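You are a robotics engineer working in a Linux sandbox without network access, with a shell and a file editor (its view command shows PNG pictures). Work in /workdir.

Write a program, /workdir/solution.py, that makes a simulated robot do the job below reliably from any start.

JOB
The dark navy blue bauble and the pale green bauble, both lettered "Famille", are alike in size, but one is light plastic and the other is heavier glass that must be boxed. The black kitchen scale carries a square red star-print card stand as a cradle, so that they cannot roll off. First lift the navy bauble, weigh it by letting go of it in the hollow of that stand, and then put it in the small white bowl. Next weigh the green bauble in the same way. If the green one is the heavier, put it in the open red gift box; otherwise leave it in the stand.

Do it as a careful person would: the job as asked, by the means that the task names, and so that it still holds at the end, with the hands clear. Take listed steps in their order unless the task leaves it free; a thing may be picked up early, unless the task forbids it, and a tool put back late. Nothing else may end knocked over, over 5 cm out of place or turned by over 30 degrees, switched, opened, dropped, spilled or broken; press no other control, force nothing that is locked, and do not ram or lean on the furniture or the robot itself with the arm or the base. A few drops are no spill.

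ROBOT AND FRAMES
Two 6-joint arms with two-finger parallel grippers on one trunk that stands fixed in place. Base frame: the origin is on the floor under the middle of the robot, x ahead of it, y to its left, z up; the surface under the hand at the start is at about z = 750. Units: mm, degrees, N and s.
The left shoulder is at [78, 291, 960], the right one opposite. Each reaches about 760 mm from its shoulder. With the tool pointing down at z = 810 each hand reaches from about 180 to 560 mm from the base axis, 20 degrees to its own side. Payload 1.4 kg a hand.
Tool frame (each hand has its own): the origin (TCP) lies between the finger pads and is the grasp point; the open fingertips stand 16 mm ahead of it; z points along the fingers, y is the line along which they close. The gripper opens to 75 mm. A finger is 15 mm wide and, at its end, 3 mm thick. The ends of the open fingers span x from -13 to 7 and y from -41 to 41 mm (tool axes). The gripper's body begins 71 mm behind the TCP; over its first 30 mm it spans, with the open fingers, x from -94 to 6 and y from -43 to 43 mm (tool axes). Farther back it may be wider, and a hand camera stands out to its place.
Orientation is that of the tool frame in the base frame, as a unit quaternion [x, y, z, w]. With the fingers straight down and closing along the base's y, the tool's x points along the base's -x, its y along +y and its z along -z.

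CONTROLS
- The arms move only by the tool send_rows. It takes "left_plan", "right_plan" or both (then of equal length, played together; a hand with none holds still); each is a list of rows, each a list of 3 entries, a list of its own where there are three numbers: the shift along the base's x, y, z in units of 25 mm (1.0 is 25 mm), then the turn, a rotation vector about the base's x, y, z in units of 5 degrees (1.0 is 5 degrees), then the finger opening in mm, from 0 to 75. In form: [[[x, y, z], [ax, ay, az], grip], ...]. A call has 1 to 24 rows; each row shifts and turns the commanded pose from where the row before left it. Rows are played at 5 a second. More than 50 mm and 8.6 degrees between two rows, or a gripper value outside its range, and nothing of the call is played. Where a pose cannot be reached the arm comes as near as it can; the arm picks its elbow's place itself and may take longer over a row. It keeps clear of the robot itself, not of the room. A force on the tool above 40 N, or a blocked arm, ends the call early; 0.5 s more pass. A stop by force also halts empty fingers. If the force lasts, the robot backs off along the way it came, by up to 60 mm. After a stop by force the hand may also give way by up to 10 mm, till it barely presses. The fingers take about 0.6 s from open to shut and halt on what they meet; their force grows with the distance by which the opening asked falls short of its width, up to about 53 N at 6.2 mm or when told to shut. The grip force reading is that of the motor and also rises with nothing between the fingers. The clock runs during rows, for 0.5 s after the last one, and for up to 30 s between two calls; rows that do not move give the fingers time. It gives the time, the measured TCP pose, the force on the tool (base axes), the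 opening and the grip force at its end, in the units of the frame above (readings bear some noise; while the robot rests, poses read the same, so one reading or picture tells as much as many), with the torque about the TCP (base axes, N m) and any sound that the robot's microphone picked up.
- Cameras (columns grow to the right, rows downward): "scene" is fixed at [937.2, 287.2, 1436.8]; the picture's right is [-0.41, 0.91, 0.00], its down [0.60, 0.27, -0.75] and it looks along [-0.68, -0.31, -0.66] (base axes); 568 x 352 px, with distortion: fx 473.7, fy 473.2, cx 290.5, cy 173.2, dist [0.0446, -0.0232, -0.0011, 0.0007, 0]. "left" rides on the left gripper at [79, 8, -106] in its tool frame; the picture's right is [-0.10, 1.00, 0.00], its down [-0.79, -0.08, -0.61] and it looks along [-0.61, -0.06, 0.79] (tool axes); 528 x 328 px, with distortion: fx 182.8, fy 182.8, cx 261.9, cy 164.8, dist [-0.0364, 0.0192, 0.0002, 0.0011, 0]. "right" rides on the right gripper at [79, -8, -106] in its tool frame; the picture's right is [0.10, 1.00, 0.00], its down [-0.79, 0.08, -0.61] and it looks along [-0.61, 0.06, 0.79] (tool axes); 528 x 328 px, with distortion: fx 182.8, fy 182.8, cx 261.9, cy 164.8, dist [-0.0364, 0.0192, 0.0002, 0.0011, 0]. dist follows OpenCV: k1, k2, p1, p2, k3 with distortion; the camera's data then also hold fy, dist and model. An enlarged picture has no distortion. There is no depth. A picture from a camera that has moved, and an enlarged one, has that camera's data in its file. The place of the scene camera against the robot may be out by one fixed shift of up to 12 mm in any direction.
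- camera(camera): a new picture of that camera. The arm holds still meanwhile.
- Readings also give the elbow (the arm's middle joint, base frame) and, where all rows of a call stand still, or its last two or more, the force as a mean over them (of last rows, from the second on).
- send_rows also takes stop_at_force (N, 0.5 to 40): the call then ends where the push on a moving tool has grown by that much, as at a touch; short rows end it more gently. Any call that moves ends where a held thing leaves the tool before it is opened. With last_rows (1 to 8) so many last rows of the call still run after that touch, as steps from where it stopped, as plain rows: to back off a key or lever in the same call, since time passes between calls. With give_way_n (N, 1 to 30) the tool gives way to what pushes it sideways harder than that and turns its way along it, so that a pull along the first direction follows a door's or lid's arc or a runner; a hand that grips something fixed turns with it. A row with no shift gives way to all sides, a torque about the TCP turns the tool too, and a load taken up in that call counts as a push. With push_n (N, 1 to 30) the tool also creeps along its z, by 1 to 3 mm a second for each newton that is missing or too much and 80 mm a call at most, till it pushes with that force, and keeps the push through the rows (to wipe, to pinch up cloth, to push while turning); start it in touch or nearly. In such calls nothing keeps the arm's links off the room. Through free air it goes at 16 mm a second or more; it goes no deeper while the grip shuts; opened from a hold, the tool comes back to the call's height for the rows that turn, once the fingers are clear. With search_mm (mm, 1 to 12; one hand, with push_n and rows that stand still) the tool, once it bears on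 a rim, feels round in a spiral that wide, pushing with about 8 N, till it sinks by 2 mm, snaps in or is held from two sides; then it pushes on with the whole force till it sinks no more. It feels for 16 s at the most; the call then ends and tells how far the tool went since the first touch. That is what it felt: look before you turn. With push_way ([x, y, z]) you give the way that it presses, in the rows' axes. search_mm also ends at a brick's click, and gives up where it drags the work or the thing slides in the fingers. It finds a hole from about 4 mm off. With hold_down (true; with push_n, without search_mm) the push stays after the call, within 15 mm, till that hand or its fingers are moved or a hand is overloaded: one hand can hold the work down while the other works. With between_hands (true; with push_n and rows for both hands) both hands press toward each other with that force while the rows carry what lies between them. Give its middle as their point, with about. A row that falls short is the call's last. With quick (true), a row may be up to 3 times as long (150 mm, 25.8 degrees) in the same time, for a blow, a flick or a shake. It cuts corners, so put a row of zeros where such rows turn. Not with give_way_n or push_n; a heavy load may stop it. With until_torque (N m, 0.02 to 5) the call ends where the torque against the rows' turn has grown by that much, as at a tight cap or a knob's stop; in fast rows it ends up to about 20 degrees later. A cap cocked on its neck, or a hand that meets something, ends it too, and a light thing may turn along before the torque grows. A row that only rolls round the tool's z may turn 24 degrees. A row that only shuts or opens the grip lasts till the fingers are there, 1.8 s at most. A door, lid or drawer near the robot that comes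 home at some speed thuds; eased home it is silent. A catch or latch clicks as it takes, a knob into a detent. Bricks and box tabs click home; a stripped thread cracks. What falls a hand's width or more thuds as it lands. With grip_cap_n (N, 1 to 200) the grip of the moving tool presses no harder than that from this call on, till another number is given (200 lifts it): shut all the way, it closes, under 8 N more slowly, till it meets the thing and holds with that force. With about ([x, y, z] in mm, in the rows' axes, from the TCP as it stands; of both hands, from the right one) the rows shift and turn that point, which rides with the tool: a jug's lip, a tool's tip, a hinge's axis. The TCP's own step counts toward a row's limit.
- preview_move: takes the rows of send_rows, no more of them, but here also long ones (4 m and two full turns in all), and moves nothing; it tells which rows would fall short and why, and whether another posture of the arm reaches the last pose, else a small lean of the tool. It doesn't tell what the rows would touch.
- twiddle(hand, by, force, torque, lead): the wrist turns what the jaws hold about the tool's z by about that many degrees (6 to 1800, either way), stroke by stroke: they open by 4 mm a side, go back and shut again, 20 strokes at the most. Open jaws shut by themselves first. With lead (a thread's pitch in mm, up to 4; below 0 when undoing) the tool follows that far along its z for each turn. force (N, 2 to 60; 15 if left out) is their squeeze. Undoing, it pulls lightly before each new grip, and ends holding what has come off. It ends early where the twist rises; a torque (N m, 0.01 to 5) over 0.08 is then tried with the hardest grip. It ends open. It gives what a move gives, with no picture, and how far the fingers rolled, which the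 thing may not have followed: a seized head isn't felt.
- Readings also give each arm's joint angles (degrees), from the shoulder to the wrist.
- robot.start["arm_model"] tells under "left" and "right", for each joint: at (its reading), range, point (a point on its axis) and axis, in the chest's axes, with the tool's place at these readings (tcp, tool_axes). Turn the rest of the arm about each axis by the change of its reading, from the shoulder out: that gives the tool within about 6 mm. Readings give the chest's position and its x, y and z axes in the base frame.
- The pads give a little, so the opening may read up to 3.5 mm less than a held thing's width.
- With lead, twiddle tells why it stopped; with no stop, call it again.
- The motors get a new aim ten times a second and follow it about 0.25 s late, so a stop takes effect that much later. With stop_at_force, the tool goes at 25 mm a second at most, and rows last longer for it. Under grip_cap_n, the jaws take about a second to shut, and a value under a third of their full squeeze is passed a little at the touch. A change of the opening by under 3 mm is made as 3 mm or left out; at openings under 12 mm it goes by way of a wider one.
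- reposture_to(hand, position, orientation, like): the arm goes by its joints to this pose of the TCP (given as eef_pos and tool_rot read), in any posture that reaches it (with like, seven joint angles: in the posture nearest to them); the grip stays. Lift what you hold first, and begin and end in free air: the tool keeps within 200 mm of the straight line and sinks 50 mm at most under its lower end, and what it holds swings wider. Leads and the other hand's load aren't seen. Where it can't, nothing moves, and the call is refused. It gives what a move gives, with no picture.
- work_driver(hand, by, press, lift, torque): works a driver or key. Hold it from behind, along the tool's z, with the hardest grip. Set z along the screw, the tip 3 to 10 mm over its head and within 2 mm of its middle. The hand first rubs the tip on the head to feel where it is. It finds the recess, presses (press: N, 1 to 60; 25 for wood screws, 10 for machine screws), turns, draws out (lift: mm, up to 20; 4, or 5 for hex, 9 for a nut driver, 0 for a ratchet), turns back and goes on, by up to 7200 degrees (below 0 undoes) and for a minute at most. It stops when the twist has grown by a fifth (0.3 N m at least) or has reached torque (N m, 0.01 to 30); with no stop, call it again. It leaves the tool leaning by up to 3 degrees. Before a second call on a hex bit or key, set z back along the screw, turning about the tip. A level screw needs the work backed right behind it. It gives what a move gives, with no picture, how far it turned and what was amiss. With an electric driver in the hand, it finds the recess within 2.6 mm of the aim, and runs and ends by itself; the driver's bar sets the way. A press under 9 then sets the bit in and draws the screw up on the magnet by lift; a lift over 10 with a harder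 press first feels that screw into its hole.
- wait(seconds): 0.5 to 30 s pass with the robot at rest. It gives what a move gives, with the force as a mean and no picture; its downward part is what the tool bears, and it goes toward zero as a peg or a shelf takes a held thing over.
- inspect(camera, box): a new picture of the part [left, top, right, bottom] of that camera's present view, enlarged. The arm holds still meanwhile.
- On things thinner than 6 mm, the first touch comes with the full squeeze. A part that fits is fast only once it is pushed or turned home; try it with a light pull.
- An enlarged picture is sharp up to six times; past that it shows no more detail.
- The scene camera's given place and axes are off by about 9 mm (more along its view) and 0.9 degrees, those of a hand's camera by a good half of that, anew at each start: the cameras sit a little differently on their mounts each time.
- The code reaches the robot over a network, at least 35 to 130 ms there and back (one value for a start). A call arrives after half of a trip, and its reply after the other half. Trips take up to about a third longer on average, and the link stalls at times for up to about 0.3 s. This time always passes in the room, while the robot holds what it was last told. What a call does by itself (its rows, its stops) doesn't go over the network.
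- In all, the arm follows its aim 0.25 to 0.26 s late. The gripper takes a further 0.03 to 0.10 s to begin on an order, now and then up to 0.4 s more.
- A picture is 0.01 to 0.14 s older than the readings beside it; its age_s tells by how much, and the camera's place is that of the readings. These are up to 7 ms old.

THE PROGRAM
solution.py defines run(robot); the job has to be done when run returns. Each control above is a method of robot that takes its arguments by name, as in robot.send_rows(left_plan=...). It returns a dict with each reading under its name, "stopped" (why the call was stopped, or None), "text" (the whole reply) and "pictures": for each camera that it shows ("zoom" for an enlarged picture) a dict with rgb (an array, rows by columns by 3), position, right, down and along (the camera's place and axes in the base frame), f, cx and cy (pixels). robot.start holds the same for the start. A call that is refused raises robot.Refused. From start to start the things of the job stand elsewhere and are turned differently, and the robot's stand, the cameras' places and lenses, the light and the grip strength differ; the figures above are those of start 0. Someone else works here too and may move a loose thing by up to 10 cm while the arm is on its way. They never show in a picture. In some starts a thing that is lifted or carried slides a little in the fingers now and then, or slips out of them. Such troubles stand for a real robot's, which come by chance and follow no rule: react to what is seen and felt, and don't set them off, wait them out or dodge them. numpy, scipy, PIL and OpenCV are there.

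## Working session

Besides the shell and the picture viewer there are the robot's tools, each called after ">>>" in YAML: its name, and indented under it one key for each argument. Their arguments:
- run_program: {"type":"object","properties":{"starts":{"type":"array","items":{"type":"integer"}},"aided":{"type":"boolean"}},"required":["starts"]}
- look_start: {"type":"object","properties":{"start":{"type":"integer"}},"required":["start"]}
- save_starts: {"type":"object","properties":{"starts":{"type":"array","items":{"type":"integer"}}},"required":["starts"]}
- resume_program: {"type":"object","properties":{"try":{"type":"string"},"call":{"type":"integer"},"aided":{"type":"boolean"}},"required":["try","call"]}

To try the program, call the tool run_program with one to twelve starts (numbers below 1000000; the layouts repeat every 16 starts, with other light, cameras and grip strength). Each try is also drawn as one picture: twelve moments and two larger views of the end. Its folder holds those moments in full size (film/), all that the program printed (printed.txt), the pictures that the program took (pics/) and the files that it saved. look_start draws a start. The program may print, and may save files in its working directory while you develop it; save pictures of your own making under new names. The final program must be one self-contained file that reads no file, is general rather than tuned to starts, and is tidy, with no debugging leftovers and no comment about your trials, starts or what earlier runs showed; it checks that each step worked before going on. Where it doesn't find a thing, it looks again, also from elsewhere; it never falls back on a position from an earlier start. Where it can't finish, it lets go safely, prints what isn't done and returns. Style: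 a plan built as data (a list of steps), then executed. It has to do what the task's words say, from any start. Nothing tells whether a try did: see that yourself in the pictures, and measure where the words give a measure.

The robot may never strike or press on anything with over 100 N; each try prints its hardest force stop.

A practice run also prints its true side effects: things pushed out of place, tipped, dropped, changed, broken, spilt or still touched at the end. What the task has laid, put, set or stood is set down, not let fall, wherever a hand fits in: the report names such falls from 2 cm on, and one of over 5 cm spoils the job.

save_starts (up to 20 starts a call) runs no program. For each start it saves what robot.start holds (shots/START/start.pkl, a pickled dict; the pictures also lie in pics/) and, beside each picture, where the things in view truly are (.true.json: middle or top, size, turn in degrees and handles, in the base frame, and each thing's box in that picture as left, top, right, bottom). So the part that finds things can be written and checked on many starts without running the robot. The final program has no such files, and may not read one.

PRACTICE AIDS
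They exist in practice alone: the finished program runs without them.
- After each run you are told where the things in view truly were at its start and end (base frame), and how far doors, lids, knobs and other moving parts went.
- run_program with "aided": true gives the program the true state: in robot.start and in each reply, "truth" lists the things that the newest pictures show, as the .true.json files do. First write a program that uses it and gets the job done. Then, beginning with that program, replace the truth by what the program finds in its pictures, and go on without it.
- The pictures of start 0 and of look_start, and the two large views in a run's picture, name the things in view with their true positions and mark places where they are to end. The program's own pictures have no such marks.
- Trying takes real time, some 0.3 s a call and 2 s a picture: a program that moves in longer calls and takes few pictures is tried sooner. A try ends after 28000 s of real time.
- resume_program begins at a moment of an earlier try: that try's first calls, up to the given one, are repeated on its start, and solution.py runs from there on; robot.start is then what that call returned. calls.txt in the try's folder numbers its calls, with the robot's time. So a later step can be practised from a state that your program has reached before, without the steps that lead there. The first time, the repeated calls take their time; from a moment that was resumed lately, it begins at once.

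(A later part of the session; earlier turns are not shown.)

View /workdir/dev/m1.png

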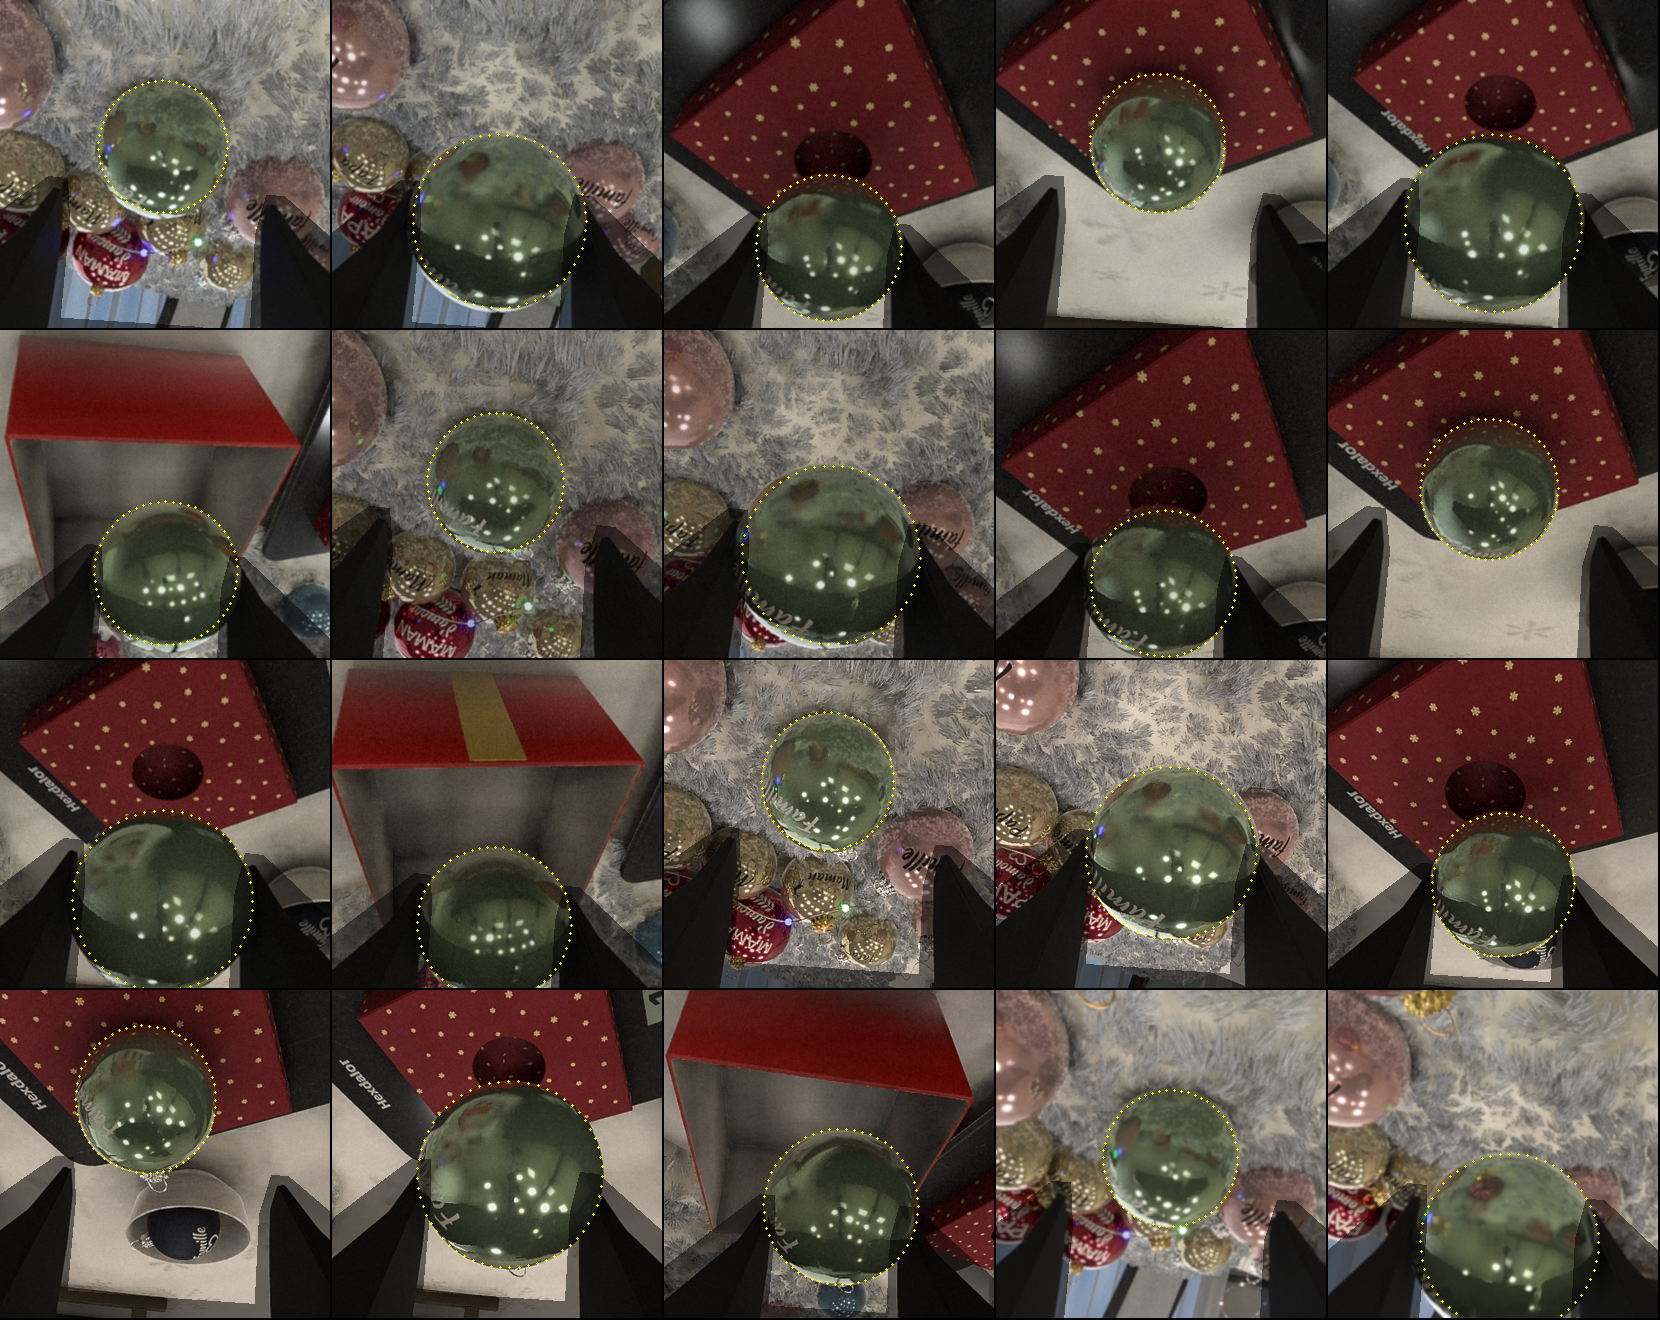

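```bash
cd /workdir; ls . dev runs; cat dev/percep.py
```

```text
.:
dev
pics
runs
shots
solution.py
start0

dev:
col.py
collect1.py
common.py
kin.py
logtile.py
m1.png
m2.png
m3.png
mont.py
percep.py
t_ba.py
t_ball.py
t_col.py
t_fing.py
t_fing2.py
t_maps.py
t_scene.py
tile.py
trace.py

runs:
002_start0
003_start0
004_start0
005_start1
005_start10
005_start14
005_start3
from dataclasses import dataclass, replace

import cv2
import numpy as np
from scipy.ndimage import gaussian_filter1d
from scipy.spatial.transform import Rotation

TABLE = 750.0
RADIUS = 30.0
UP = np.array([0.0, 0.0, 1.0])


# ---------------------------------------------------------------- geometry

def unit(v):
    return v / np.maximum(np.linalg.norm(v, axis=-1, keepdims=True), 1e-9)


def ramp(x, zero, one):
    """0 at `zero`, 1 at `one`, straight in between and flat beyond."""
    return np.clip((x - zero) / (one - zero), 0.0, 1.0)


def yawed(degrees):
    return Rotation.from_euler("z", degrees, degrees=True).as_matrix()


def circle(count, radius=1.0):
    a = np.arange(count) * 2 * np.pi / count
    return radius * np.column_stack([np.cos(a), np.sin(a), np.zeros(count)])


def lattice(xs, ys, zs):
    return np.stack(np.meshgrid(xs, ys, zs, indexing="ij"), -1).reshape(-1, 3).astype(float)


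def across(rays):
    """Two unit vectors square to each ray and to each other."""
    first = unit(np.cross(rays, [0.31, 0.95, 0.05]))
    return first, np.cross(unit(rays), first)


@dataclass(frozen=True)
class Pose:
    at: np.ndarray
    axes: np.ndarray

    def to_base(self, points):
        return self.at + np.asarray(points) @ self.axes.T

    def to_local(self, points):
        return (np.asarray(points) - self.at) @ self.axes

    def shifted(self, by):
        return replace(self, at=self.at + by)

    @property
    def yaw(self):
        return np.degrees(np.arctan2(self.axes[1, 0], self.axes[0, 0]))


# ---------------------------------------------------------------- pictures

def white_of(picture):
    """The colour that white has in this camera, green being 1."""
    rgb = picture["rgb"].reshape(-1, 3).astype(float)
    rgb = rgb[rgb.max(1) < 250]
    white = np.median(rgb[rgb.min(1) >= np.percentile(rgb.min(1), 85)], axis=0)
    return white / white[1]


class View:
    """A picture that is read at points of the base frame."""

    def __init__(self, picture, white, shift=0.0):
        self.picture = picture
        self.eye = np.asarray(picture["position"], float) + shift
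        self.axes = np.array([picture["right"], picture["down"], picture["along"]], float)
        self.rgb = cv2.GaussianBlur((picture["rgb"] / white).astype(np.float32), (0, 0), 0.7)
        soft = np.log(cv2.GaussianBlur(self.rgb, (0, 0), 1.2) + 6)
        self.warm = soft[..., 0] - soft[..., 1]
        self.cool = soft[..., 2] - soft[..., 1]
        self.light = soft.mean(2) - np.percentile(soft.mean(2), 97)
        self.rough = cv2.blur(np.abs(cv2.Laplacian(soft.mean(2), cv2.CV_32F)), (3, 3))
        self.hidden = np.zeros(self.light.shape, np.float32)

    def project(self, points):
        local = ((points - self.eye) @ self.axes.T).astype(np.float32)
        depth = np.maximum(local[..., 2], 1.0)
        x, y = np.clip(local[..., 0] / depth, -3, 3), np.clip(local[..., 1] / depth, -3, 3)
        pic = self.picture
        if "dist" in pic:
            k1, k2, p1, p2 = (float(k) for k in pic["dist"][:4])
            r2 = np.minimum(x * x + y * y, 3.2)
            gain = 1 + r2 * (k1 + k2 * r2)
            x, y = (x * gain + 2 * p1 * x * y + p2 * (r2 + 2 * x * x),
                    y * gain + 2 * p2 * x * y + p1 * (r2 + 2 * y * y))
        return np.stack([pic["cx"] + pic["f"] * x, pic["cy"] + pic.get("fy", pic["f"]) * y], -1)

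    def read(self, layer, points):
        """The layer's values at the points; NaN where they are out of sight."""
        layer = layer.astype(np.float32)
        layer[self.hidden > 0] = np.nan
        pixels = self.project(points).reshape(-1, 2).astype(np.float32)
        count = len(pixels)
        pixels = np.pad(pixels, ((0, -count % 1024), (0, 0))).reshape(-1, 1024, 2)
        values = cv2.remap(layer, pixels, None, cv2.INTER_LINEAR, borderValue=(np.nan,) * 4)
        return values.reshape((-1,) + layer.shape[2:])[:count].reshape(points.shape[:-1] + layer.shape[2:])

    def share(self, layer, points, weights=1.0):
        """Mean of a layer over each row of points; what is out of sight counts half, as zero."""
        values = self.read(layer, points)
        weights = np.broadcast_to(weights, values.shape)
        seen = np.isfinite(values)
        total = (weights * np.where(seen, 1.0, 0.5)).sum(-1)
        return (weights * np.nan_to_num(values)).sum(-1) / np.maximum(total, 1e-6)

    def hide(self, points):
        """Leave out the part of the picture that the points span."""
        hull = cv2.convexHull(np.round(self.project(points)).astype(np.int32))
        cv2.fillConvexPoly(self.hidden, hull, 1.0)

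    @property
    def red(self):
        return ramp(self.warm, 0.3, 0.55)


# ---------------------------------------------------------------- things
#
# A thing tells how well a picture suits it at given places (likeness), where its outline runs
# (outline: points and outward normals), and what an outline looks like (edge: from colours
# along the normals).

def slope(profiles, step):
    """Change of the colours over 1 mm along each normal."""
    return np.gradient(gaussian_filter1d(profiles, 0.35 / step, axis=1), step, axis=1)


def segment(start, end, outward, eye, spacing=3.0):
    count = max(2, int(np.linalg.norm(end - start) / spacing))
    points = start + np.linspace(0.06, 0.94, count)[:, None] * (end - start)
    normals = unit(np.cross(end - start, points - eye))
    return points, normals * np.sign(normals @ outward)[:, None]


def joined(parts):
    return tuple(np.concatenate(column) for column in zip(*parts))


class Thing:
    yaws = (0.0,)
    turns = (0.0, 0.0, 0.0)
    least_likeness = 0.3
    least_support = 0.5
    spacing = 6.0


class Bauble(Thing):
    heights = (TABLE + 52.0,)

    def __init__(self, name):
        self.name = name

    def likeness(self, view, centres, yaw):
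        first, second = across(centres - view.eye)

        def disc(rings):
            flat = np.concatenate(rings)
            return centres[:, None] + flat[:, :1] * first[:, None] + flat[:, 1:2] * second[:, None]

        colour = self.colour(view)
        inside = view.share(colour, disc([circle(6, 8), circle(12, 17), circle(18, 24)]))
        return inside - view.share(colour, disc([circle(24, 39)]))

    def outline(self, pose, eye):
        ray = pose.at - eye
        first, second = across(ray)
        lean = RADIUS / np.linalg.norm(ray)
        ring = circle(120)
        normals = np.sqrt(1 - lean ** 2) * (ring[:, :1] * first + ring[:, 1:2] * second) - lean * unit(ray)
        return pose.at + RADIUS * normals, normals


class NavyBauble(Bauble):
    def colour(self, view):
        hue = ramp(view.cool, 0.06, 0.13) * ramp(view.warm, -0.19, -0.13) * ramp(view.warm, 0.08, 0.0)
        return hue * ramp(view.light, -0.8, -1.15)

    def edge(self, profiles, step):
        change = slope(profiles, step)
        level = profiles.mean(2) + 12
        return np.maximum(change.mean(2), 0) / level * 6 + np.maximum(change[..., 0] - change[..., 2], 0) / level * 8


class GreenBauble(Bauble):
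    def colour(self, view):
        return ramp(view.warm, -0.02, -0.07) * ramp(view.warm, -0.5, -0.35) * ramp(view.cool, -0.03, -0.1)

    def edge(self, profiles, step):
        change = slope(profiles, step)
        level = profiles.mean(2) + 20
        greyer = np.maximum(change[..., 0] + change[..., 2] - 2 * change[..., 1], 0)
        return (np.abs(change.mean(2)) * 5 + greyer * 7) / level


class RedBlock(Thing):
    """A square block; its origin is the middle of its top."""
    yaws = tuple(np.arange(-45.0, 45.0, 15.0))
    turns = (3.0, 3.0, 10.0)
    spacing = 8.0
    SIDES = np.array([[1.0, 0, 0], [0, 1.0, 0], [-1.0, 0, 0], [0, -1.0, 0]])

    def edge(self, profiles, step):
        change = slope(profiles, step)
        return np.maximum(change[..., 1] - change[..., 0], 0) / 12

    def rim(self, half, z, count):
        along = np.linspace(-0.8, 0.8, count)[:, None] * half
        return np.array([half * side + along * np.cross(UP, side) + z * UP for side in self.SIDES])

    def faces_seen(self, local_eyes):
        return local_eyes @ self.SIDES.T - self.half

    def wall_outline(self, pose, eye):
        """The lower and upright edges of the red walls that face the eye."""
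        seen = self.faces_seen(pose.to_local(eye)) > 3
        parts = []
        for i in np.flatnonzero(seen):
            side, along = self.SIDES[i], np.cross(UP, self.SIDES[i])
            ends = [self.half * (side + sign * along) for sign in (-1, 1)]
            foot = -self.depth * UP
            parts.append(segment(*pose.to_base([ends[0] + foot, ends[1] + foot]), pose.axes @ -UP, eye))
            for end, sign in zip(ends, (-1, 1)):
                if not seen[(i + sign) % 4]:
                    parts.append(segment(*pose.to_base([end, end + foot]), pose.axes @ (sign * along), eye))
        return parts, seen

    def top_edge(self, pose, eye, i, half, sign):
        side, along = self.SIDES[i], np.cross(UP, self.SIDES[i])
        ends = pose.to_base([half * (side - along), half * (side + along)])
        return segment(*ends, pose.axes @ (sign * side), eye)


class Stand(RedBlock):
    name = "red card stand"
    half, depth = 54.5, 21.0
    heights = (TABLE + 41.0,)

    def likeness(self, view, centres, yaw):
        def share(layer, points):
            return view.share(layer, centres[:, None] + points.reshape(-1, 3) @ yawed(yaw).T)

        top = share(view.red, np.concatenate([self.rim(48, 0, 5), self.rim(34, 0, 3)], 1))
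        plate = (1 - view.red) * ramp(view.light, -0.25, -0.7)
        return top * share(plate, self.rim(72, -19, 5))

    def outline(self, pose, eye):
        parts, seen = self.wall_outline(pose, eye)
        return joined(parts + [self.top_edge(pose, eye, i, self.half, 1) for i in np.flatnonzero(~seen)])


class GiftBox(RedBlock):
    name = "gift box"
    half, depth = 50.5, 72.0
    heights = (TABLE + 72.0,)

    def likeness(self, view, centres, yaw):
        turn = yawed(yaw)

        def share(layer, points, weights=1.0):
            return view.share(layer, centres[:, None] + points.reshape(-1, 3) @ turn.T, weights)

        walls = np.concatenate([self.rim(self.half, z, 4) for z in (-10, -34, -58)], 1)
        facing = np.repeat(np.maximum(self.faces_seen((view.eye - centres) @ turn), 0), walls.shape[1], 1)
        lining = ramp(np.hypot(view.warm - 0.05, view.cool), 0.22, 0.12) * ramp(view.light, -1.9, -1.4) \
            * ramp(view.rough, 0.08, 0.04)
        opening = share(lining, np.concatenate([self.rim(41, 0, 4), self.rim(20, 0, 2)], 1))
        paper = np.maximum(view.red, ramp(view.cool, -0.3, -0.5))
        before = share(view.red, self.rim(66, -72, 12), facing)
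        return share(paper, walls, facing) * opening - 0.7 * before

    def outline(self, pose, eye):
        parts, _ = self.wall_outline(pose, eye)
        return joined(parts + [self.top_edge(pose, eye, i, self.half - 1.2, -1) for i in range(4)])


class Bowl(Thing):
    """Its origin is the middle of its rim."""
    name = "white bowl"
    rim = 48.0
    heights = (TABLE + 48.5,)
    turns = (3.0, 3.0, 0.0)
    spacing = 3.0
    least_likeness = 0.2

    def likeness(self, view, centres, yaw):
        grey = np.log(view.rgb.mean(2) + 10)
        china = ramp(view.light, -1.2, -0.8) * ramp(np.hypot(view.warm, view.cool), 0.2, 0.12) \
            * ramp(view.rough, 0.05, 0.025)
        plain = view.share(china, centres[:, None] + np.concatenate([circle(4, 15), circle(8, 34)]))
        kept = plain > 0.4
        score = np.zeros(len(centres))
        if kept.any():
            outward = circle(32)
            ring = centres[kept][:, None] + self.rim * outward

            def step(direction):
                change = view.read(grey, ring + 2 * direction) - view.read(grey, ring - 2 * direction)
                return ramp(np.abs(np.nan_to_num(change)), 0.0, 0.07)

            score[kept] = plain[kept] * (step(outward) - step(np.cross(UP, outward))).mean(1)
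        return score

    def outline(self, pose, eye):
        outward = circle(120) @ pose.axes.T
        points = pose.at + self.rim * outward
        normals = unit(np.cross(np.cross(pose.axes[:, 2], outward), points - eye))
        return points, normals * np.sign((normals * outward).sum(1))[:, None]

    def edge(self, profiles, step):
        change = slope(profiles, step).mean(2) / (profiles.mean(2) + 10)
        return np.maximum(change, -0.3 * change) * 30


class Fingers(Thing):
    """The fingers as their own hand's camera sees them; the origin is the TCP."""
    BACK = np.array([0.0, 6.0, 12.0, 20.0, 30.0])
    THICK = np.array([2.8, 3.9, 4.9, 6.2, 8.6])
    FLARE = np.array([0.1, 0.5, 0.6, 1.3, 1.9])

    def __init__(self, gap):
        self.gap = gap

    def ridges(self, side):
        """The outer edge of the straight side and the inner edge of the slanted side."""
        z = 16 - self.BACK
        outer = np.column_stack([np.full(len(z), 6.5), side * (self.gap / 2 + self.THICK), z])
        inner = np.column_stack([-6.5 - self.BACK, side * (self.gap / 2 + self.FLARE), z])
        return outer, inner

    def outline(self, pose, eye):
        parts = []
        for side in (-1, 1):
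            outer, inner = (pose.to_base(ridge) for ridge in self.ridges(side))
            outward = side * pose.axes[:, 1]
            for ridge, way in ((outer, outward), (inner, -outward)):
                parts += [segment(a, b, way, eye, 1.5) for a, b in zip(ridge, ridge[1:])]
            corner = pose.to_base([6.5, side * self.gap / 2, 16])
            parts.append(segment(corner, outer[0], pose.axes[:, 2], eye, 0.3))
            parts.append(segment(corner, inner[0], -outward, eye, 2.0))
        return joined(parts)

    def edge(self, profiles, step):
        return np.maximum(slope(profiles, step).mean(2), 0) / 12


# ---------------------------------------------------------------- finding things

def edge_table(view, thing, pose, reach):
    """Edge strength (0 to 1) along the normals of the outline that is in sight."""
    points, normals = thing.outline(pose, view.eye)
    step = max(0.25, 0.5 * np.linalg.norm(pose.at - view.eye) / view.picture["f"])
    offsets = np.arange(-int(reach / step), int(reach / step) + 1) * step
    profiles = view.read(view.rgb, points[:, None] + offsets[:, None] * normals[:, None])
    with np.errstate(invalid="ignore"):
        strength = thing.edge(profiles, step)
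    seen = np.isfinite(strength[:, len(offsets) // 2])
    strength = np.nan_to_num(strength)
    strength = strength / (1 + strength)
    lever = np.cross(points - pose.at, normals) * np.radians(1)
    return strength[seen], offsets, np.hstack([normals, lever])[seen], seen.mean()


def fit(view, thing, start, reach=12.0, slack=25.0):
    """Lay the thing's outline on the picture's edges. Gives the pose and the share borne out."""
    random = np.random.default_rng(0)
    spread = np.maximum([slack] * 3 + list(thing.turns), 1e-3)
    change = np.zeros(6)

    def posed():
        return Pose(start.at + change[:3], Rotation.from_rotvec(change[3:], degrees=True).as_matrix() @ start.axes)

    for span in (reach, reach / 2, 3.0, 3.0):
        strength, offsets, lines, in_sight = edge_table(view, thing, posed(), span + 1.5)
        if in_sight < 0.3:
            return start, 0.0
        rows, step = np.arange(len(lines)), offsets[1] - offsets[0]
        scatter = np.linalg.cholesky(np.linalg.inv(lines.T @ lines / len(lines) + np.diag((span / spread) ** 2 / 4)))
        best = np.zeros(6)
        for width in span * np.array([0.35, 0.25, 0.15, 0.1, 0.06, 0.04, 0.02]):
            table = gaussian_filter1d(strength, max(0.5 * width / step, 0.5), axis=1)
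            trials = best + width * random.standard_normal((600, 6)) @ scatter.T
            columns = np.round((trials @ lines.T - offsets[0]) / step).astype(int)
            score = np.where((columns >= 0) & (columns < len(offsets)),
                             table[rows, np.clip(columns, 0, len(offsets) - 1)], 0).mean(1)
            score -= 0.003 * (((change + trials) / spread) ** 2).sum(1)
            best = trials[np.argsort(score)[-12:]].mean(0)
        change += best
    strength, offsets, _, _ = edge_table(view, thing, posed(), 3.0)
    close = np.abs(offsets) <= max(0.8, offsets[1] - offsets[0])
    return posed(), float((strength[:, close].max(1) > 0.25).mean()) if len(strength) else 0.0


def search(view, thing, low, high):
    """Rough poses of the thing between two corners of the table, the likeliest first."""
    centres = lattice(*(np.arange(a, b, thing.spacing) for a, b in zip(low, high)), thing.heights)
    centres = centres[np.isfinite(view.read(view.light, centres)) | (view.read(view.hidden, centres) != 0)]
    scores = np.array([thing.likeness(view, centres, yaw) for yaw in thing.yaws])
    score, turn = scores.max(0), scores.argmax(0)
    found = []
    while len(found) < 3 and score.max() > 0:
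        i = score.argmax()
        found.append((Pose(centres[i], yawed(thing.yaws[turn[i]])), score[i]))
        score[np.linalg.norm(centres - centres[i], axis=1) < 50] = 0
    return found


NAVY, GREEN = NavyBauble("navy bauble"), GreenBauble("green bauble")
STAND, BOX, BOWL = Stand(), GiftBox(), Bowl()


def hide_hand(view, tool, gap):
    """Leave out the fingers and the gripper's body."""
    for side in (-1, 1):
        inner, outer = gap / 2 - 1.5, gap / 2 + 2
        view.hide(tool.to_base([[x, side * y, z] for x, y, z in (
            (9, inner, 18), (9, outer + 3, 18), (-9, inner, 18), (9, outer + 13, -20),
            (9, outer + 30, -50), (-75, inner, -45), (9, inner, -60))]))
    view.hide(tool.to_base(lattice((-96, 9), (-75, 75), (-46, -100))))


def hide_bauble(view, centre):
    first, second = across(centre - view.eye)
    ring = circle(24, RADIUS + 3.5)
    view.hide(centre + ring[:, :1] * first + ring[:, 1:2] * second)
```

```bash
cd /workdir; cat dev/collect1.py; cat dev/common.py; cat dev/t_ball.py
```

```text
import numpy as np, pickle
from scipy.spatial.transform import Rotation as Rot
LOG=[]
def ori(az,tilt,roll=0):
    D=np.diag([-1.,1,-1])
    return Rot.from_euler('ZYZ',[az,-tilt,roll],degrees=True).as_matrix()@D
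AX={'left':np.array([60,300.]),'right':np.array([60,-300.])}
def azim(h,p): d=p[:2]-AX[h]; return np.degrees(np.arctan2(d[1],d[0]))
def reach(h,p,R):
    W=p-166*R[:,2]-44*R[:,0]
    d=W[:2]-AX[h]; e=np.r_[d/np.linalg.norm(d),0]
    u=np.array([R[:,2]@e,R[2,2]]);u/=np.linalg.norm(u)
    j=np.array([np.linalg.norm(d)-20,W[2]-960])-74*u
    L=np.linalg.norm(j)
    if L>507: return False
    fore=np.arctan2(j[1],j[0])-np.arccos((L*L+252**2-264**2)/(2*L*252))
    q4=np.degrees(fore-np.arctan2(u[1],u[0]))-13.8
    return q4<84
def best(h,p,roll,t0=0):
    for t in range(t0,70,2):
        R=ori(azim(h,p),t,roll)
        if reach(h,p,R) and reach(h,p-70*R[:,2],R): return R,t
def run(robot):
    try: main(robot)
    finally: pickle.dump(LOG,open('log.pkl','wb'))
def main(robot):
    np.set_printoptions(precision=1,suppress=True,linewidth=200)
    S={'r':dict(robot.start),'truth':robot.start['truth']}
    st=robot.start
    def pose(h): return np.array(S['r'][h+'_eef_pos']),Rot.from_quat(S['r'][h+'_tool_rot']).as_matrix()
    cmd={h:list(pose(h)) for h in AX}; grip={h:75 for h in AX}
    def call(name,tag='',**k):
        r=getattr(robot,name)(**k); LOG.append((name,tag,k,{a:b for a,b in r.items() if not(tag=='truth' and a=='pictures')},{a:b for a,b in S['r'].items() if a!='pictures'}))
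        if 'left_eef_pos' in r: S['r']=r
        if 'truth' in r: S['truth']=r['truth']
        return r
    def go(h,p,R,step=25,**k):
        p=np.array(p,float)
        dp=p-cmd[h][0]; rv=Rot.from_matrix(R@cmd[h][1].T).as_rotvec(degrees=True)
        n=int(min(24,max(1,np.ceil(np.linalg.norm(dp)/step),np.ceil(np.linalg.norm(rv)/6))))
        rows=[[(dp/n/25).tolist(),(rv/n/5).tolist(),grip[h]]]*n
        r=call('send_rows',**{h+'_plan':rows},**k); cmd[h]=[p,R]
        if r['stopped']: print('STOP',r['stopped'])
    def settle(h,p,R,step=25):
        go(h,p,R,step); es=[]
        for i in range(6):
            e=p-pose(h)[0]; es.append(e)
            if np.linalg.norm(e)<1.2: break
            go(h,cmd[h][0]+0.9*e,R)
        pass
    def fingers(h,g,**k):
        grip[h]=g
        r=call('send_rows',**{h+'_plan':[[[0,0,0],[0,0,0],g]]*4},**k)
        print('  grip',g,r[h+'_finger_gap'],r[h+'_finger_force'],r['stopped'])
    def things():
        t=S['truth']; return t['things'] if isinstance(t,dict) else t
    def where(n):
        call('camera','truth',camera='scene')
        t=things()
        i={'navy':0,'stand':1,'bowl':2,'green':3,'box':4}[n]
        return np.array(t[i].get('centre',t[i].get('top'))),t[i]['yaw']
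    def shot(h,tag,box=(187,55,337,205)):
        call('camera',tag,camera=h)
        if box: call('inspect',tag,camera=h,box=list(box))
        t=things(); p,R=pose(h)
        
        if tag.split()[0] in ('shut','lifted','at'): print('  ',tag,min([R.T@(np.array(t[i].get('centre',[0,0,0]))-p) for i in (0,3)],key=np.linalg.norm),S['r'][h+'_finger_gap'])
    def travel(h,p,R):
        go(h,p,R)
    def park(h):
        p=np.array([280,330. if h=='left' else -330,980]); go(h,p,ori(0,0))
    def pick(h,n,roll,t0=10):
        p,_=where(n); R,t=best(h,p,roll,t0); print('pick',h,n,p,t)
        c=p-R@np.array([0,0,4.])
        go(h,c-120*R[:,2],R); shot(h,'far '+n)
        p,_=where(n); c=p-R@np.array([0,0,4.])
        settle(h,c-55*R[:,2],R); shot(h,'near '+n)
        settle(h,c,R,10); shot(h,'at '+n)
        fingers(h,0,grip_cap_n=15); shot(h,'shut '+n)
        go(h,c-90*R[:,2],R,12); shot(h,'lifted '+n)
    def place(h,n,tgt,z,roll,t0):
        p,yaw=where(tgt); p=np.array([p[0],p[1],z])
        if tgt=='box': roll=(yaw-azim(h,p)+45)%90-45
        R,t=best(h,p+[0,0,70],roll,t0); print('place',h,n,tgt,p,t,roll)
        c=p-R@np.array([0,0,4.])
        go(h,np.r_[c[:2],890],R); shot(h,'far '+tgt,None)
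        settle(h,c+[0,0,45 if tgt!='stand' else 25],R); shot(h,'near '+tgt,(130,20,394,200))
        settle(h,c,R,8); shot(h,'at '+tgt,(130,20,394,200))
        print('  ball before',where(n))
        fingers(h,65); print('  ball after',where(n))
        go(h,c+[0,0,60],R,10); fingers(h,75)
        go(h,np.r_[c[:2]-40*R[:2,2],910],R); shot(h,'left '+tgt,None); print('  ball after',where(n))
        if tgt=='stand':
            d=p+[-100,8,0]; d[2]=774
            R=ori(azim(h,d),10,0); go(h,d+[0,0,150],R); shot(h,'scale',None)
            pic=LOG[-1][3]['pictures'][h]; zoom(h,pic,d,60,'display')
            zoom('scene',st['pictures']['scene'],d,30,'display scene')
    def zoom(cam,pic,d,half,tag):
        d=d-pic['position']; zz=d@pic['along']
        u=pic['cx']+pic['f']*(d@pic['right'])/zz; v=pic['cy']+pic['f']*(d@pic['down'])/zz
        H,W=pic['rgb'].shape[:2]
        call('inspect',tag,camera=cam,box=[int(max(0,u-half)),int(max(0,v-half)),int(min(W,u+half)),int(min(H,v+half))])
    def survey(names):
        call('camera','survey',camera='scene')
        for n in names:
            t=things()[{'navy':0,'stand':1,'bowl':2,'green':3,'box':4}[n]]
            zoom('scene',st['pictures']['scene'],np.array(t.get('centre',t.get('top')))+[0,0,0 if n in('navy','green') else 35],45 if n in('navy','green') else 55,'survey '+n)
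    park('left'); park('right'); shot('left','park'); shot('right','park'); survey(['navy','green','stand','box','bowl'])
    pick('right','navy',20); place('right','navy','stand',819,0,20); park('right'); survey(['navy'])
    pick('left','navy',70); place('left','navy','bowl',794,0,20); park('left')
    pick('right','green',10); place('right','green','stand',819,0,20); survey(['green'])
    pick('right','green',0,20); place('right','green','box',798,0,20); park('right'); survey(['navy','green'])
    pickle.dump(LOG,open('log.pkl','wb'))
import pickle,json,glob,numpy as np,cv2
from PIL import Image
np.set_printoptions(precision=1,suppress=True,linewidth=200)
def proj(p,P):
    d=np.atleast_2d(P)-p['position'];z=d@p['along'];x=d@p['right']/z;y=d@p['down']/z
    if 'dist' in p:
        k=p['dist'];r2=x*x+y*y;s=1+k[0]*r2+k[1]*r2*r2
        x,y=x*s+2*k[2]*x*y+k[3]*(r2+2*x*x),y*s+k[2]*(r2+2*y*y)+2*k[3]*x*y
    return np.c_[p['cx']+p['f']*x,p['cy']+p.get('fy',p['f'])*y]
def name_truth(T):
    o={}
    for t in T[:5]:
        n=t['name']
        if n=='bauble':
            if 'navy' not in o and not o: o['navy']=np.array(t['centre'])
            elif 'green' not in o and 'box' not in o: o['green']=np.array(t['centre'])
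        elif 'top' in t:
            o[{'r':'stand','b':'bowl','g':'box'}[n[0]]]=np.r_[t['top'],t['yaw']]
        else: break
    return o
def shot(i):
    d=pickle.load(open(f'/workdir/shots/{i}/start.pkl','rb'))
    return d,json.load(open(f'/workdir/shots/{i}/pics/000_scene.true.json'))['things']
def tile(ims,cols,out='/workdir/dev/m1.png'):
    H=max(i.shape[0] for i in ims)+2;W=max(i.shape[1] for i in ims)+2
    ims=[np.pad(i,((0,H-i.shape[0]),(0,W-i.shape[1]),(0,0))) for i in ims]
    while len(ims)%cols: ims.append(np.zeros_like(ims[0]))
    Image.fromarray(np.vstack([np.hstack(ims[i:i+cols]) for i in range(0,len(ims),cols)])).save(out)
from common import *
from percep import *
import sys
ims=[]
for run in ['004_start0','005_start1','005_start3','005_start10','005_start14']:
    L=pickle.load(open(f'../runs/{run}/log.pkl','rb'))
    W={};S={};cur=None;line=''
    for name,tag,k,r,prev in L:
        if name=='camera' and tag=='park': W[k['camera']]=white_of(r['pictures'][k['camera']])
        if name!='inspect' or k['camera']=='scene' or tag=='display': continue
        h=k['camera'];p=r['pictures']['zoom'];gap=prev[h+'_finger_gap']
        tool=Pose(np.array(prev[h+'_eef_pos']),Rotation.from_quat(prev[h+'_tool_rot']).as_matrix())
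        if tag=='park':
            S[h]=tool.to_local(fit(View(p,W[h]),Fingers(gap),tool,14,10)[0].at);continue
        v=View(p,W[h],-tool.axes@S[h]);hide_hand(v,tool,gap)
        a,b=tag.split()
        if b in('navy','green'): cur=b
        th=NAVY if cur=='navy' else GREEN
        dz={'far':125,'near':59}.get(a,4) if b==cur else 4
        C=tool.to_base(lattice(np.arange(-30,31,4),np.arange(-30,31,4),[dz]))
        sc=th.likeness(v,C,0);pose,sup=fit(v,th,Pose(C[sc.argmax()],np.eye(3)),10,25)
        if a=='far': print(line);line=f'{run} {h} {cur}: '
        line+=f'{a[:2]}{b[:2]}{tool.to_local(pose.at)} {sc.max():.2f} {sup:.2f} '
        im=p['rgb'].copy();im[v.hidden>0]//=2
        for u in v.project(th.outline(pose,v.eye)[0])[::2]: cv2.circle(im,tuple(int(round(a)) for a in u),1,(255,255,0),-1)
        if cur=='green' and a in('near','lifted') and run!='005_start3': ims.append(im[:,100:430])
    print(line)
tile(ims[:20],5)
```

View /workdir/start0/pics/000_scene.png

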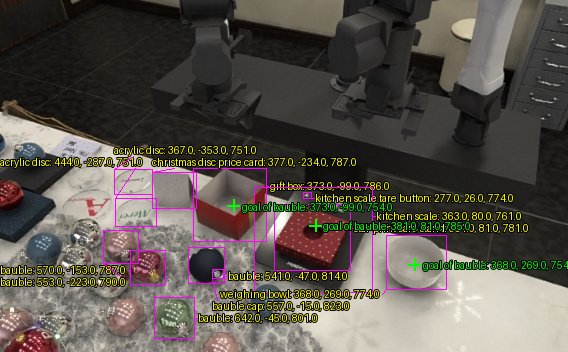

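```bash
cd /workdir/dev; cat t_scene.py; cat logtile.py; cat trace.py; ls ../runs/005_start1; python -c "
import json
T=json.load(open('../shots/0/pics/000_scene.true.json'))
for t in T['things']: print(t)
print({k:v for k,v in T.items() if k!='things'})
"
```

```text
from common import *
from percep import *
import time,sys
TH=dict(navy=NAVY,green=GREEN,stand=STAND,box=BOX,bowl=BOWL)
ims=[]
for i in [int(a) for a in sys.argv[1:]] or range(20):
    d,T=shot(i);p=d['pictures']['scene'];v=View(p,white_of(p));im=cv2.resize(p['rgb'],None,fx=1.5,fy=1.5)
    tr=name_truth(T);s=f'{i:2d}';t0=time.time()
    for n,th in TH.items():
        f=search(v,th,(130,-550),(800,600))
        pose,sup=fit(v,th,f[0][0],slack=10)
        e=np.linalg.norm(f[0][0].at[:2]-tr[n][:2]) if n in tr else -1
        s+=f' | {n} {f[0][1]:.2f}/{f[1][1] if len(f)>1 else 0:.2f} e{e:3.0f} s{sup:.2f}'
        for u in v.project(th.outline(pose,v.eye)[0]): cv2.circle(im,tuple(int(round(a*1.5+.25)) for a in u),0,(0,255,255),-1)
    print(s,f'{time.time()-t0:.1f}s');ims.append(im)
tile(ims[:6],2)
import sys,pickle,re,numpy as np,cv2
from PIL import Image
L=pickle.load(open(sys.argv[1]+'/log.pkl','rb')); pat=sys.argv[2]; cols=int(sys.argv[3]); sc=float(sys.argv[4])
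ims=[]
for i,(name,tag,k,r,prev) in enumerate(L):
    for c,p in r.get('pictures',{}).items():
        t=f'{i} {c} {tag}'
        if re.search(pat,t):
            im=cv2.resize(p['rgb'],(int(528*sc),int(328*sc)),interpolation=cv2.INTER_AREA)
            cv2.putText(im,t,(3,13),0,0.45,(255,255,0),1); ims.append(im)
while len(ims)%cols: ims.append(np.zeros_like(ims[0]))
Image.fromarray(np.vstack([np.hstack(ims[i:i+cols]) for i in range(0,len(ims),cols)])).save('dev/m1.png')
import sys,pickle,numpy as np
np.set_printoptions(precision=0,suppress=True,linewidth=220)
L=pickle.load(open(sys.argv[1]+'/log.pkl','rb'));a,b=int(sys.argv[2]),int(sys.argv[3])
for i,(name,tag,k,r,prev) in enumerate(L):
    if a<=i<b:
        if name=='send_rows':
            h='left' if 'left_plan' in k else 'right'
            print(i,h,r['time_s'],r[h+'_eef_pos'],r[h+'_force'],r[h+'_finger_gap'],r[h+'_finger_force'],r['stopped'] or '',[l for l in r['text'].split('\n') if 'sound' in l or 'heard' in l])
        elif name=='camera':
            t=r['truth'];t=t['things'] if isinstance(t,dict) else t
            print(i,tag,[(x['name'][:8],x.get('centre',x.get('top'))) for x in t[:5]])
calls.txt
film
film.png
log.pkl
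pics
printed.txt
solution.py
{'name': 'bauble', 'centre': [541.0, -47.0, 814.0], 'size': [60.0, 60.0, 65.0], 'yaw': -27.0, 'tilt': 75, 'foot_top_z': [776.0, 851.0], 'box': [188, 247, 224, 283]}
{'name': 'red star-print card stand', 'top': [381.0, 81.0, 785.0], 'size': [60.0, 60.0], 'yaw': -93.0}
{'name': 'bead bowl', 'top': [368.0, 269.0, 754.0], 'size': [45.0, 45.0], 'yaw': 99.0}
{'name': 'bauble', 'centre': [642.0, -45.0, 801.0], 'size': [60.0, 60.0, 65.0], 'yaw': -32.0, 'tilt': 75, 'foot_top_z': [764.0, 838.0], 'box': [154, 297, 194, 338]}
{'name': 'gift box', 'top': [373.0, -99.0, 754.0], 'size': [94.0, 94.0], 'yaw': -7.0}
{'name': 'gift box', 'centre': [373.0, -99.0, 786.0], 'size': [101.0, 101.0, 72.0], 'yaw': -7.0, 'tilt': 0, 'foot_top_z': [750.0, 822.0], 'box': [193, 168, 266, 241]}
{'name': 'christmas disc price card', 'centre': [377.0, -234.0, 787.0], 'size': [74.0, 51.0, 74.0], 'yaw': -72.0, 'tilt': 0, 'foot_top_z': [750.0, 824.0], 'box': [152, 172, 196, 208]}
{'name': 'kitchen scale tare button', 'centre': [277.0, 26.0, 774.0], 'handles': [[277.0, 26.0, 775.0]], 'moves': 'slides', 'axis': [0.0, -0.04, -1.0], 'now': -0.0, 'shut_open': [0.0, 2.0], 'box': [303, 192, 311, 198]}
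{'name': 'star-print card stand', 'centre': [381.0, 81.0, 781.0], 'size': [109.0, 109.0, 21.0], 'yaw': -90.0, 'tilt': 2, 'foot_top_z': [768.0, 794.0], 'box': [274, 204, 350, 270]}
{'name': 'kitchen scale', 'centre': [363.0, 80.0, 761.0], 'size': [170.0, 220.0, 18.0], 'yaw': -90.0, 'tilt': 2, 'foot_top_z': [749.0, 774.0], 'box': [254, 187, 372, 292]}
{'name': 'weighing bowl', 'centre': [368.0, 269.0, 774.0], 'size': [100.0, 98.0, 49.0], 'yaw': 99.0, 'tilt': 0, 'foot_top_z': [750.0, 799.0], 'box': [386, 235, 446, 289]}
{'name': 'acrylic disc', 'centre': [444.0, -287.0, 751.0], 'size': [80.0, 80.0, 2.0], 'yaw': -52.0, 'tilt': 0, 'foot_top_z': [750.0, 752.0], 'box': [115, 198, 156, 226]}
{'name': 'bauble cap', 'centre': [557.0, -15.0, 823.0], 'size': [12.0, 11.0, 19.0], 'yaw': -27.0, 'tilt': 75, 'foot_top_z': [815.0, 831.0], 'box': [212, 269, 223, 278]}
{'name': 'bauble', 'centre': [570.0, -153.0, 787.0], 'size': [58.0, 58.0, 63.0], 'yaw': -32.0, 'tilt': 78, 'foot_top_z': [751.0, 822.0], 'box': [130, 250, 165, 284]}
{'name': 'bauble', 'centre': [553.0, -223.0, 790.0], 'size': [60.0, 60.0, 65.0], 'yaw': -33.0, 'tilt': 79, 'foot_top_z': [754.0, 825.0], 'box': [103, 230, 138, 263]}
{'name': 'acrylic disc', 'centre': [367.0, -353.0, 751.0], 'size': [80.0, 80.0, 2.0], 'yaw': -60.0, 'tilt': 0, 'foot_top_z': [750.0, 752.0], 'box': [114, 169, 152, 194]}
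{'time_s': 0.0}
```

```bash
cd /workdir; python dev/logtile.py runs/005_start1 '(far|near|at|left) (stand|box|bowl)' 4 0.8; ls runs/005_start1/pics | wc -l
```

```text
228
```

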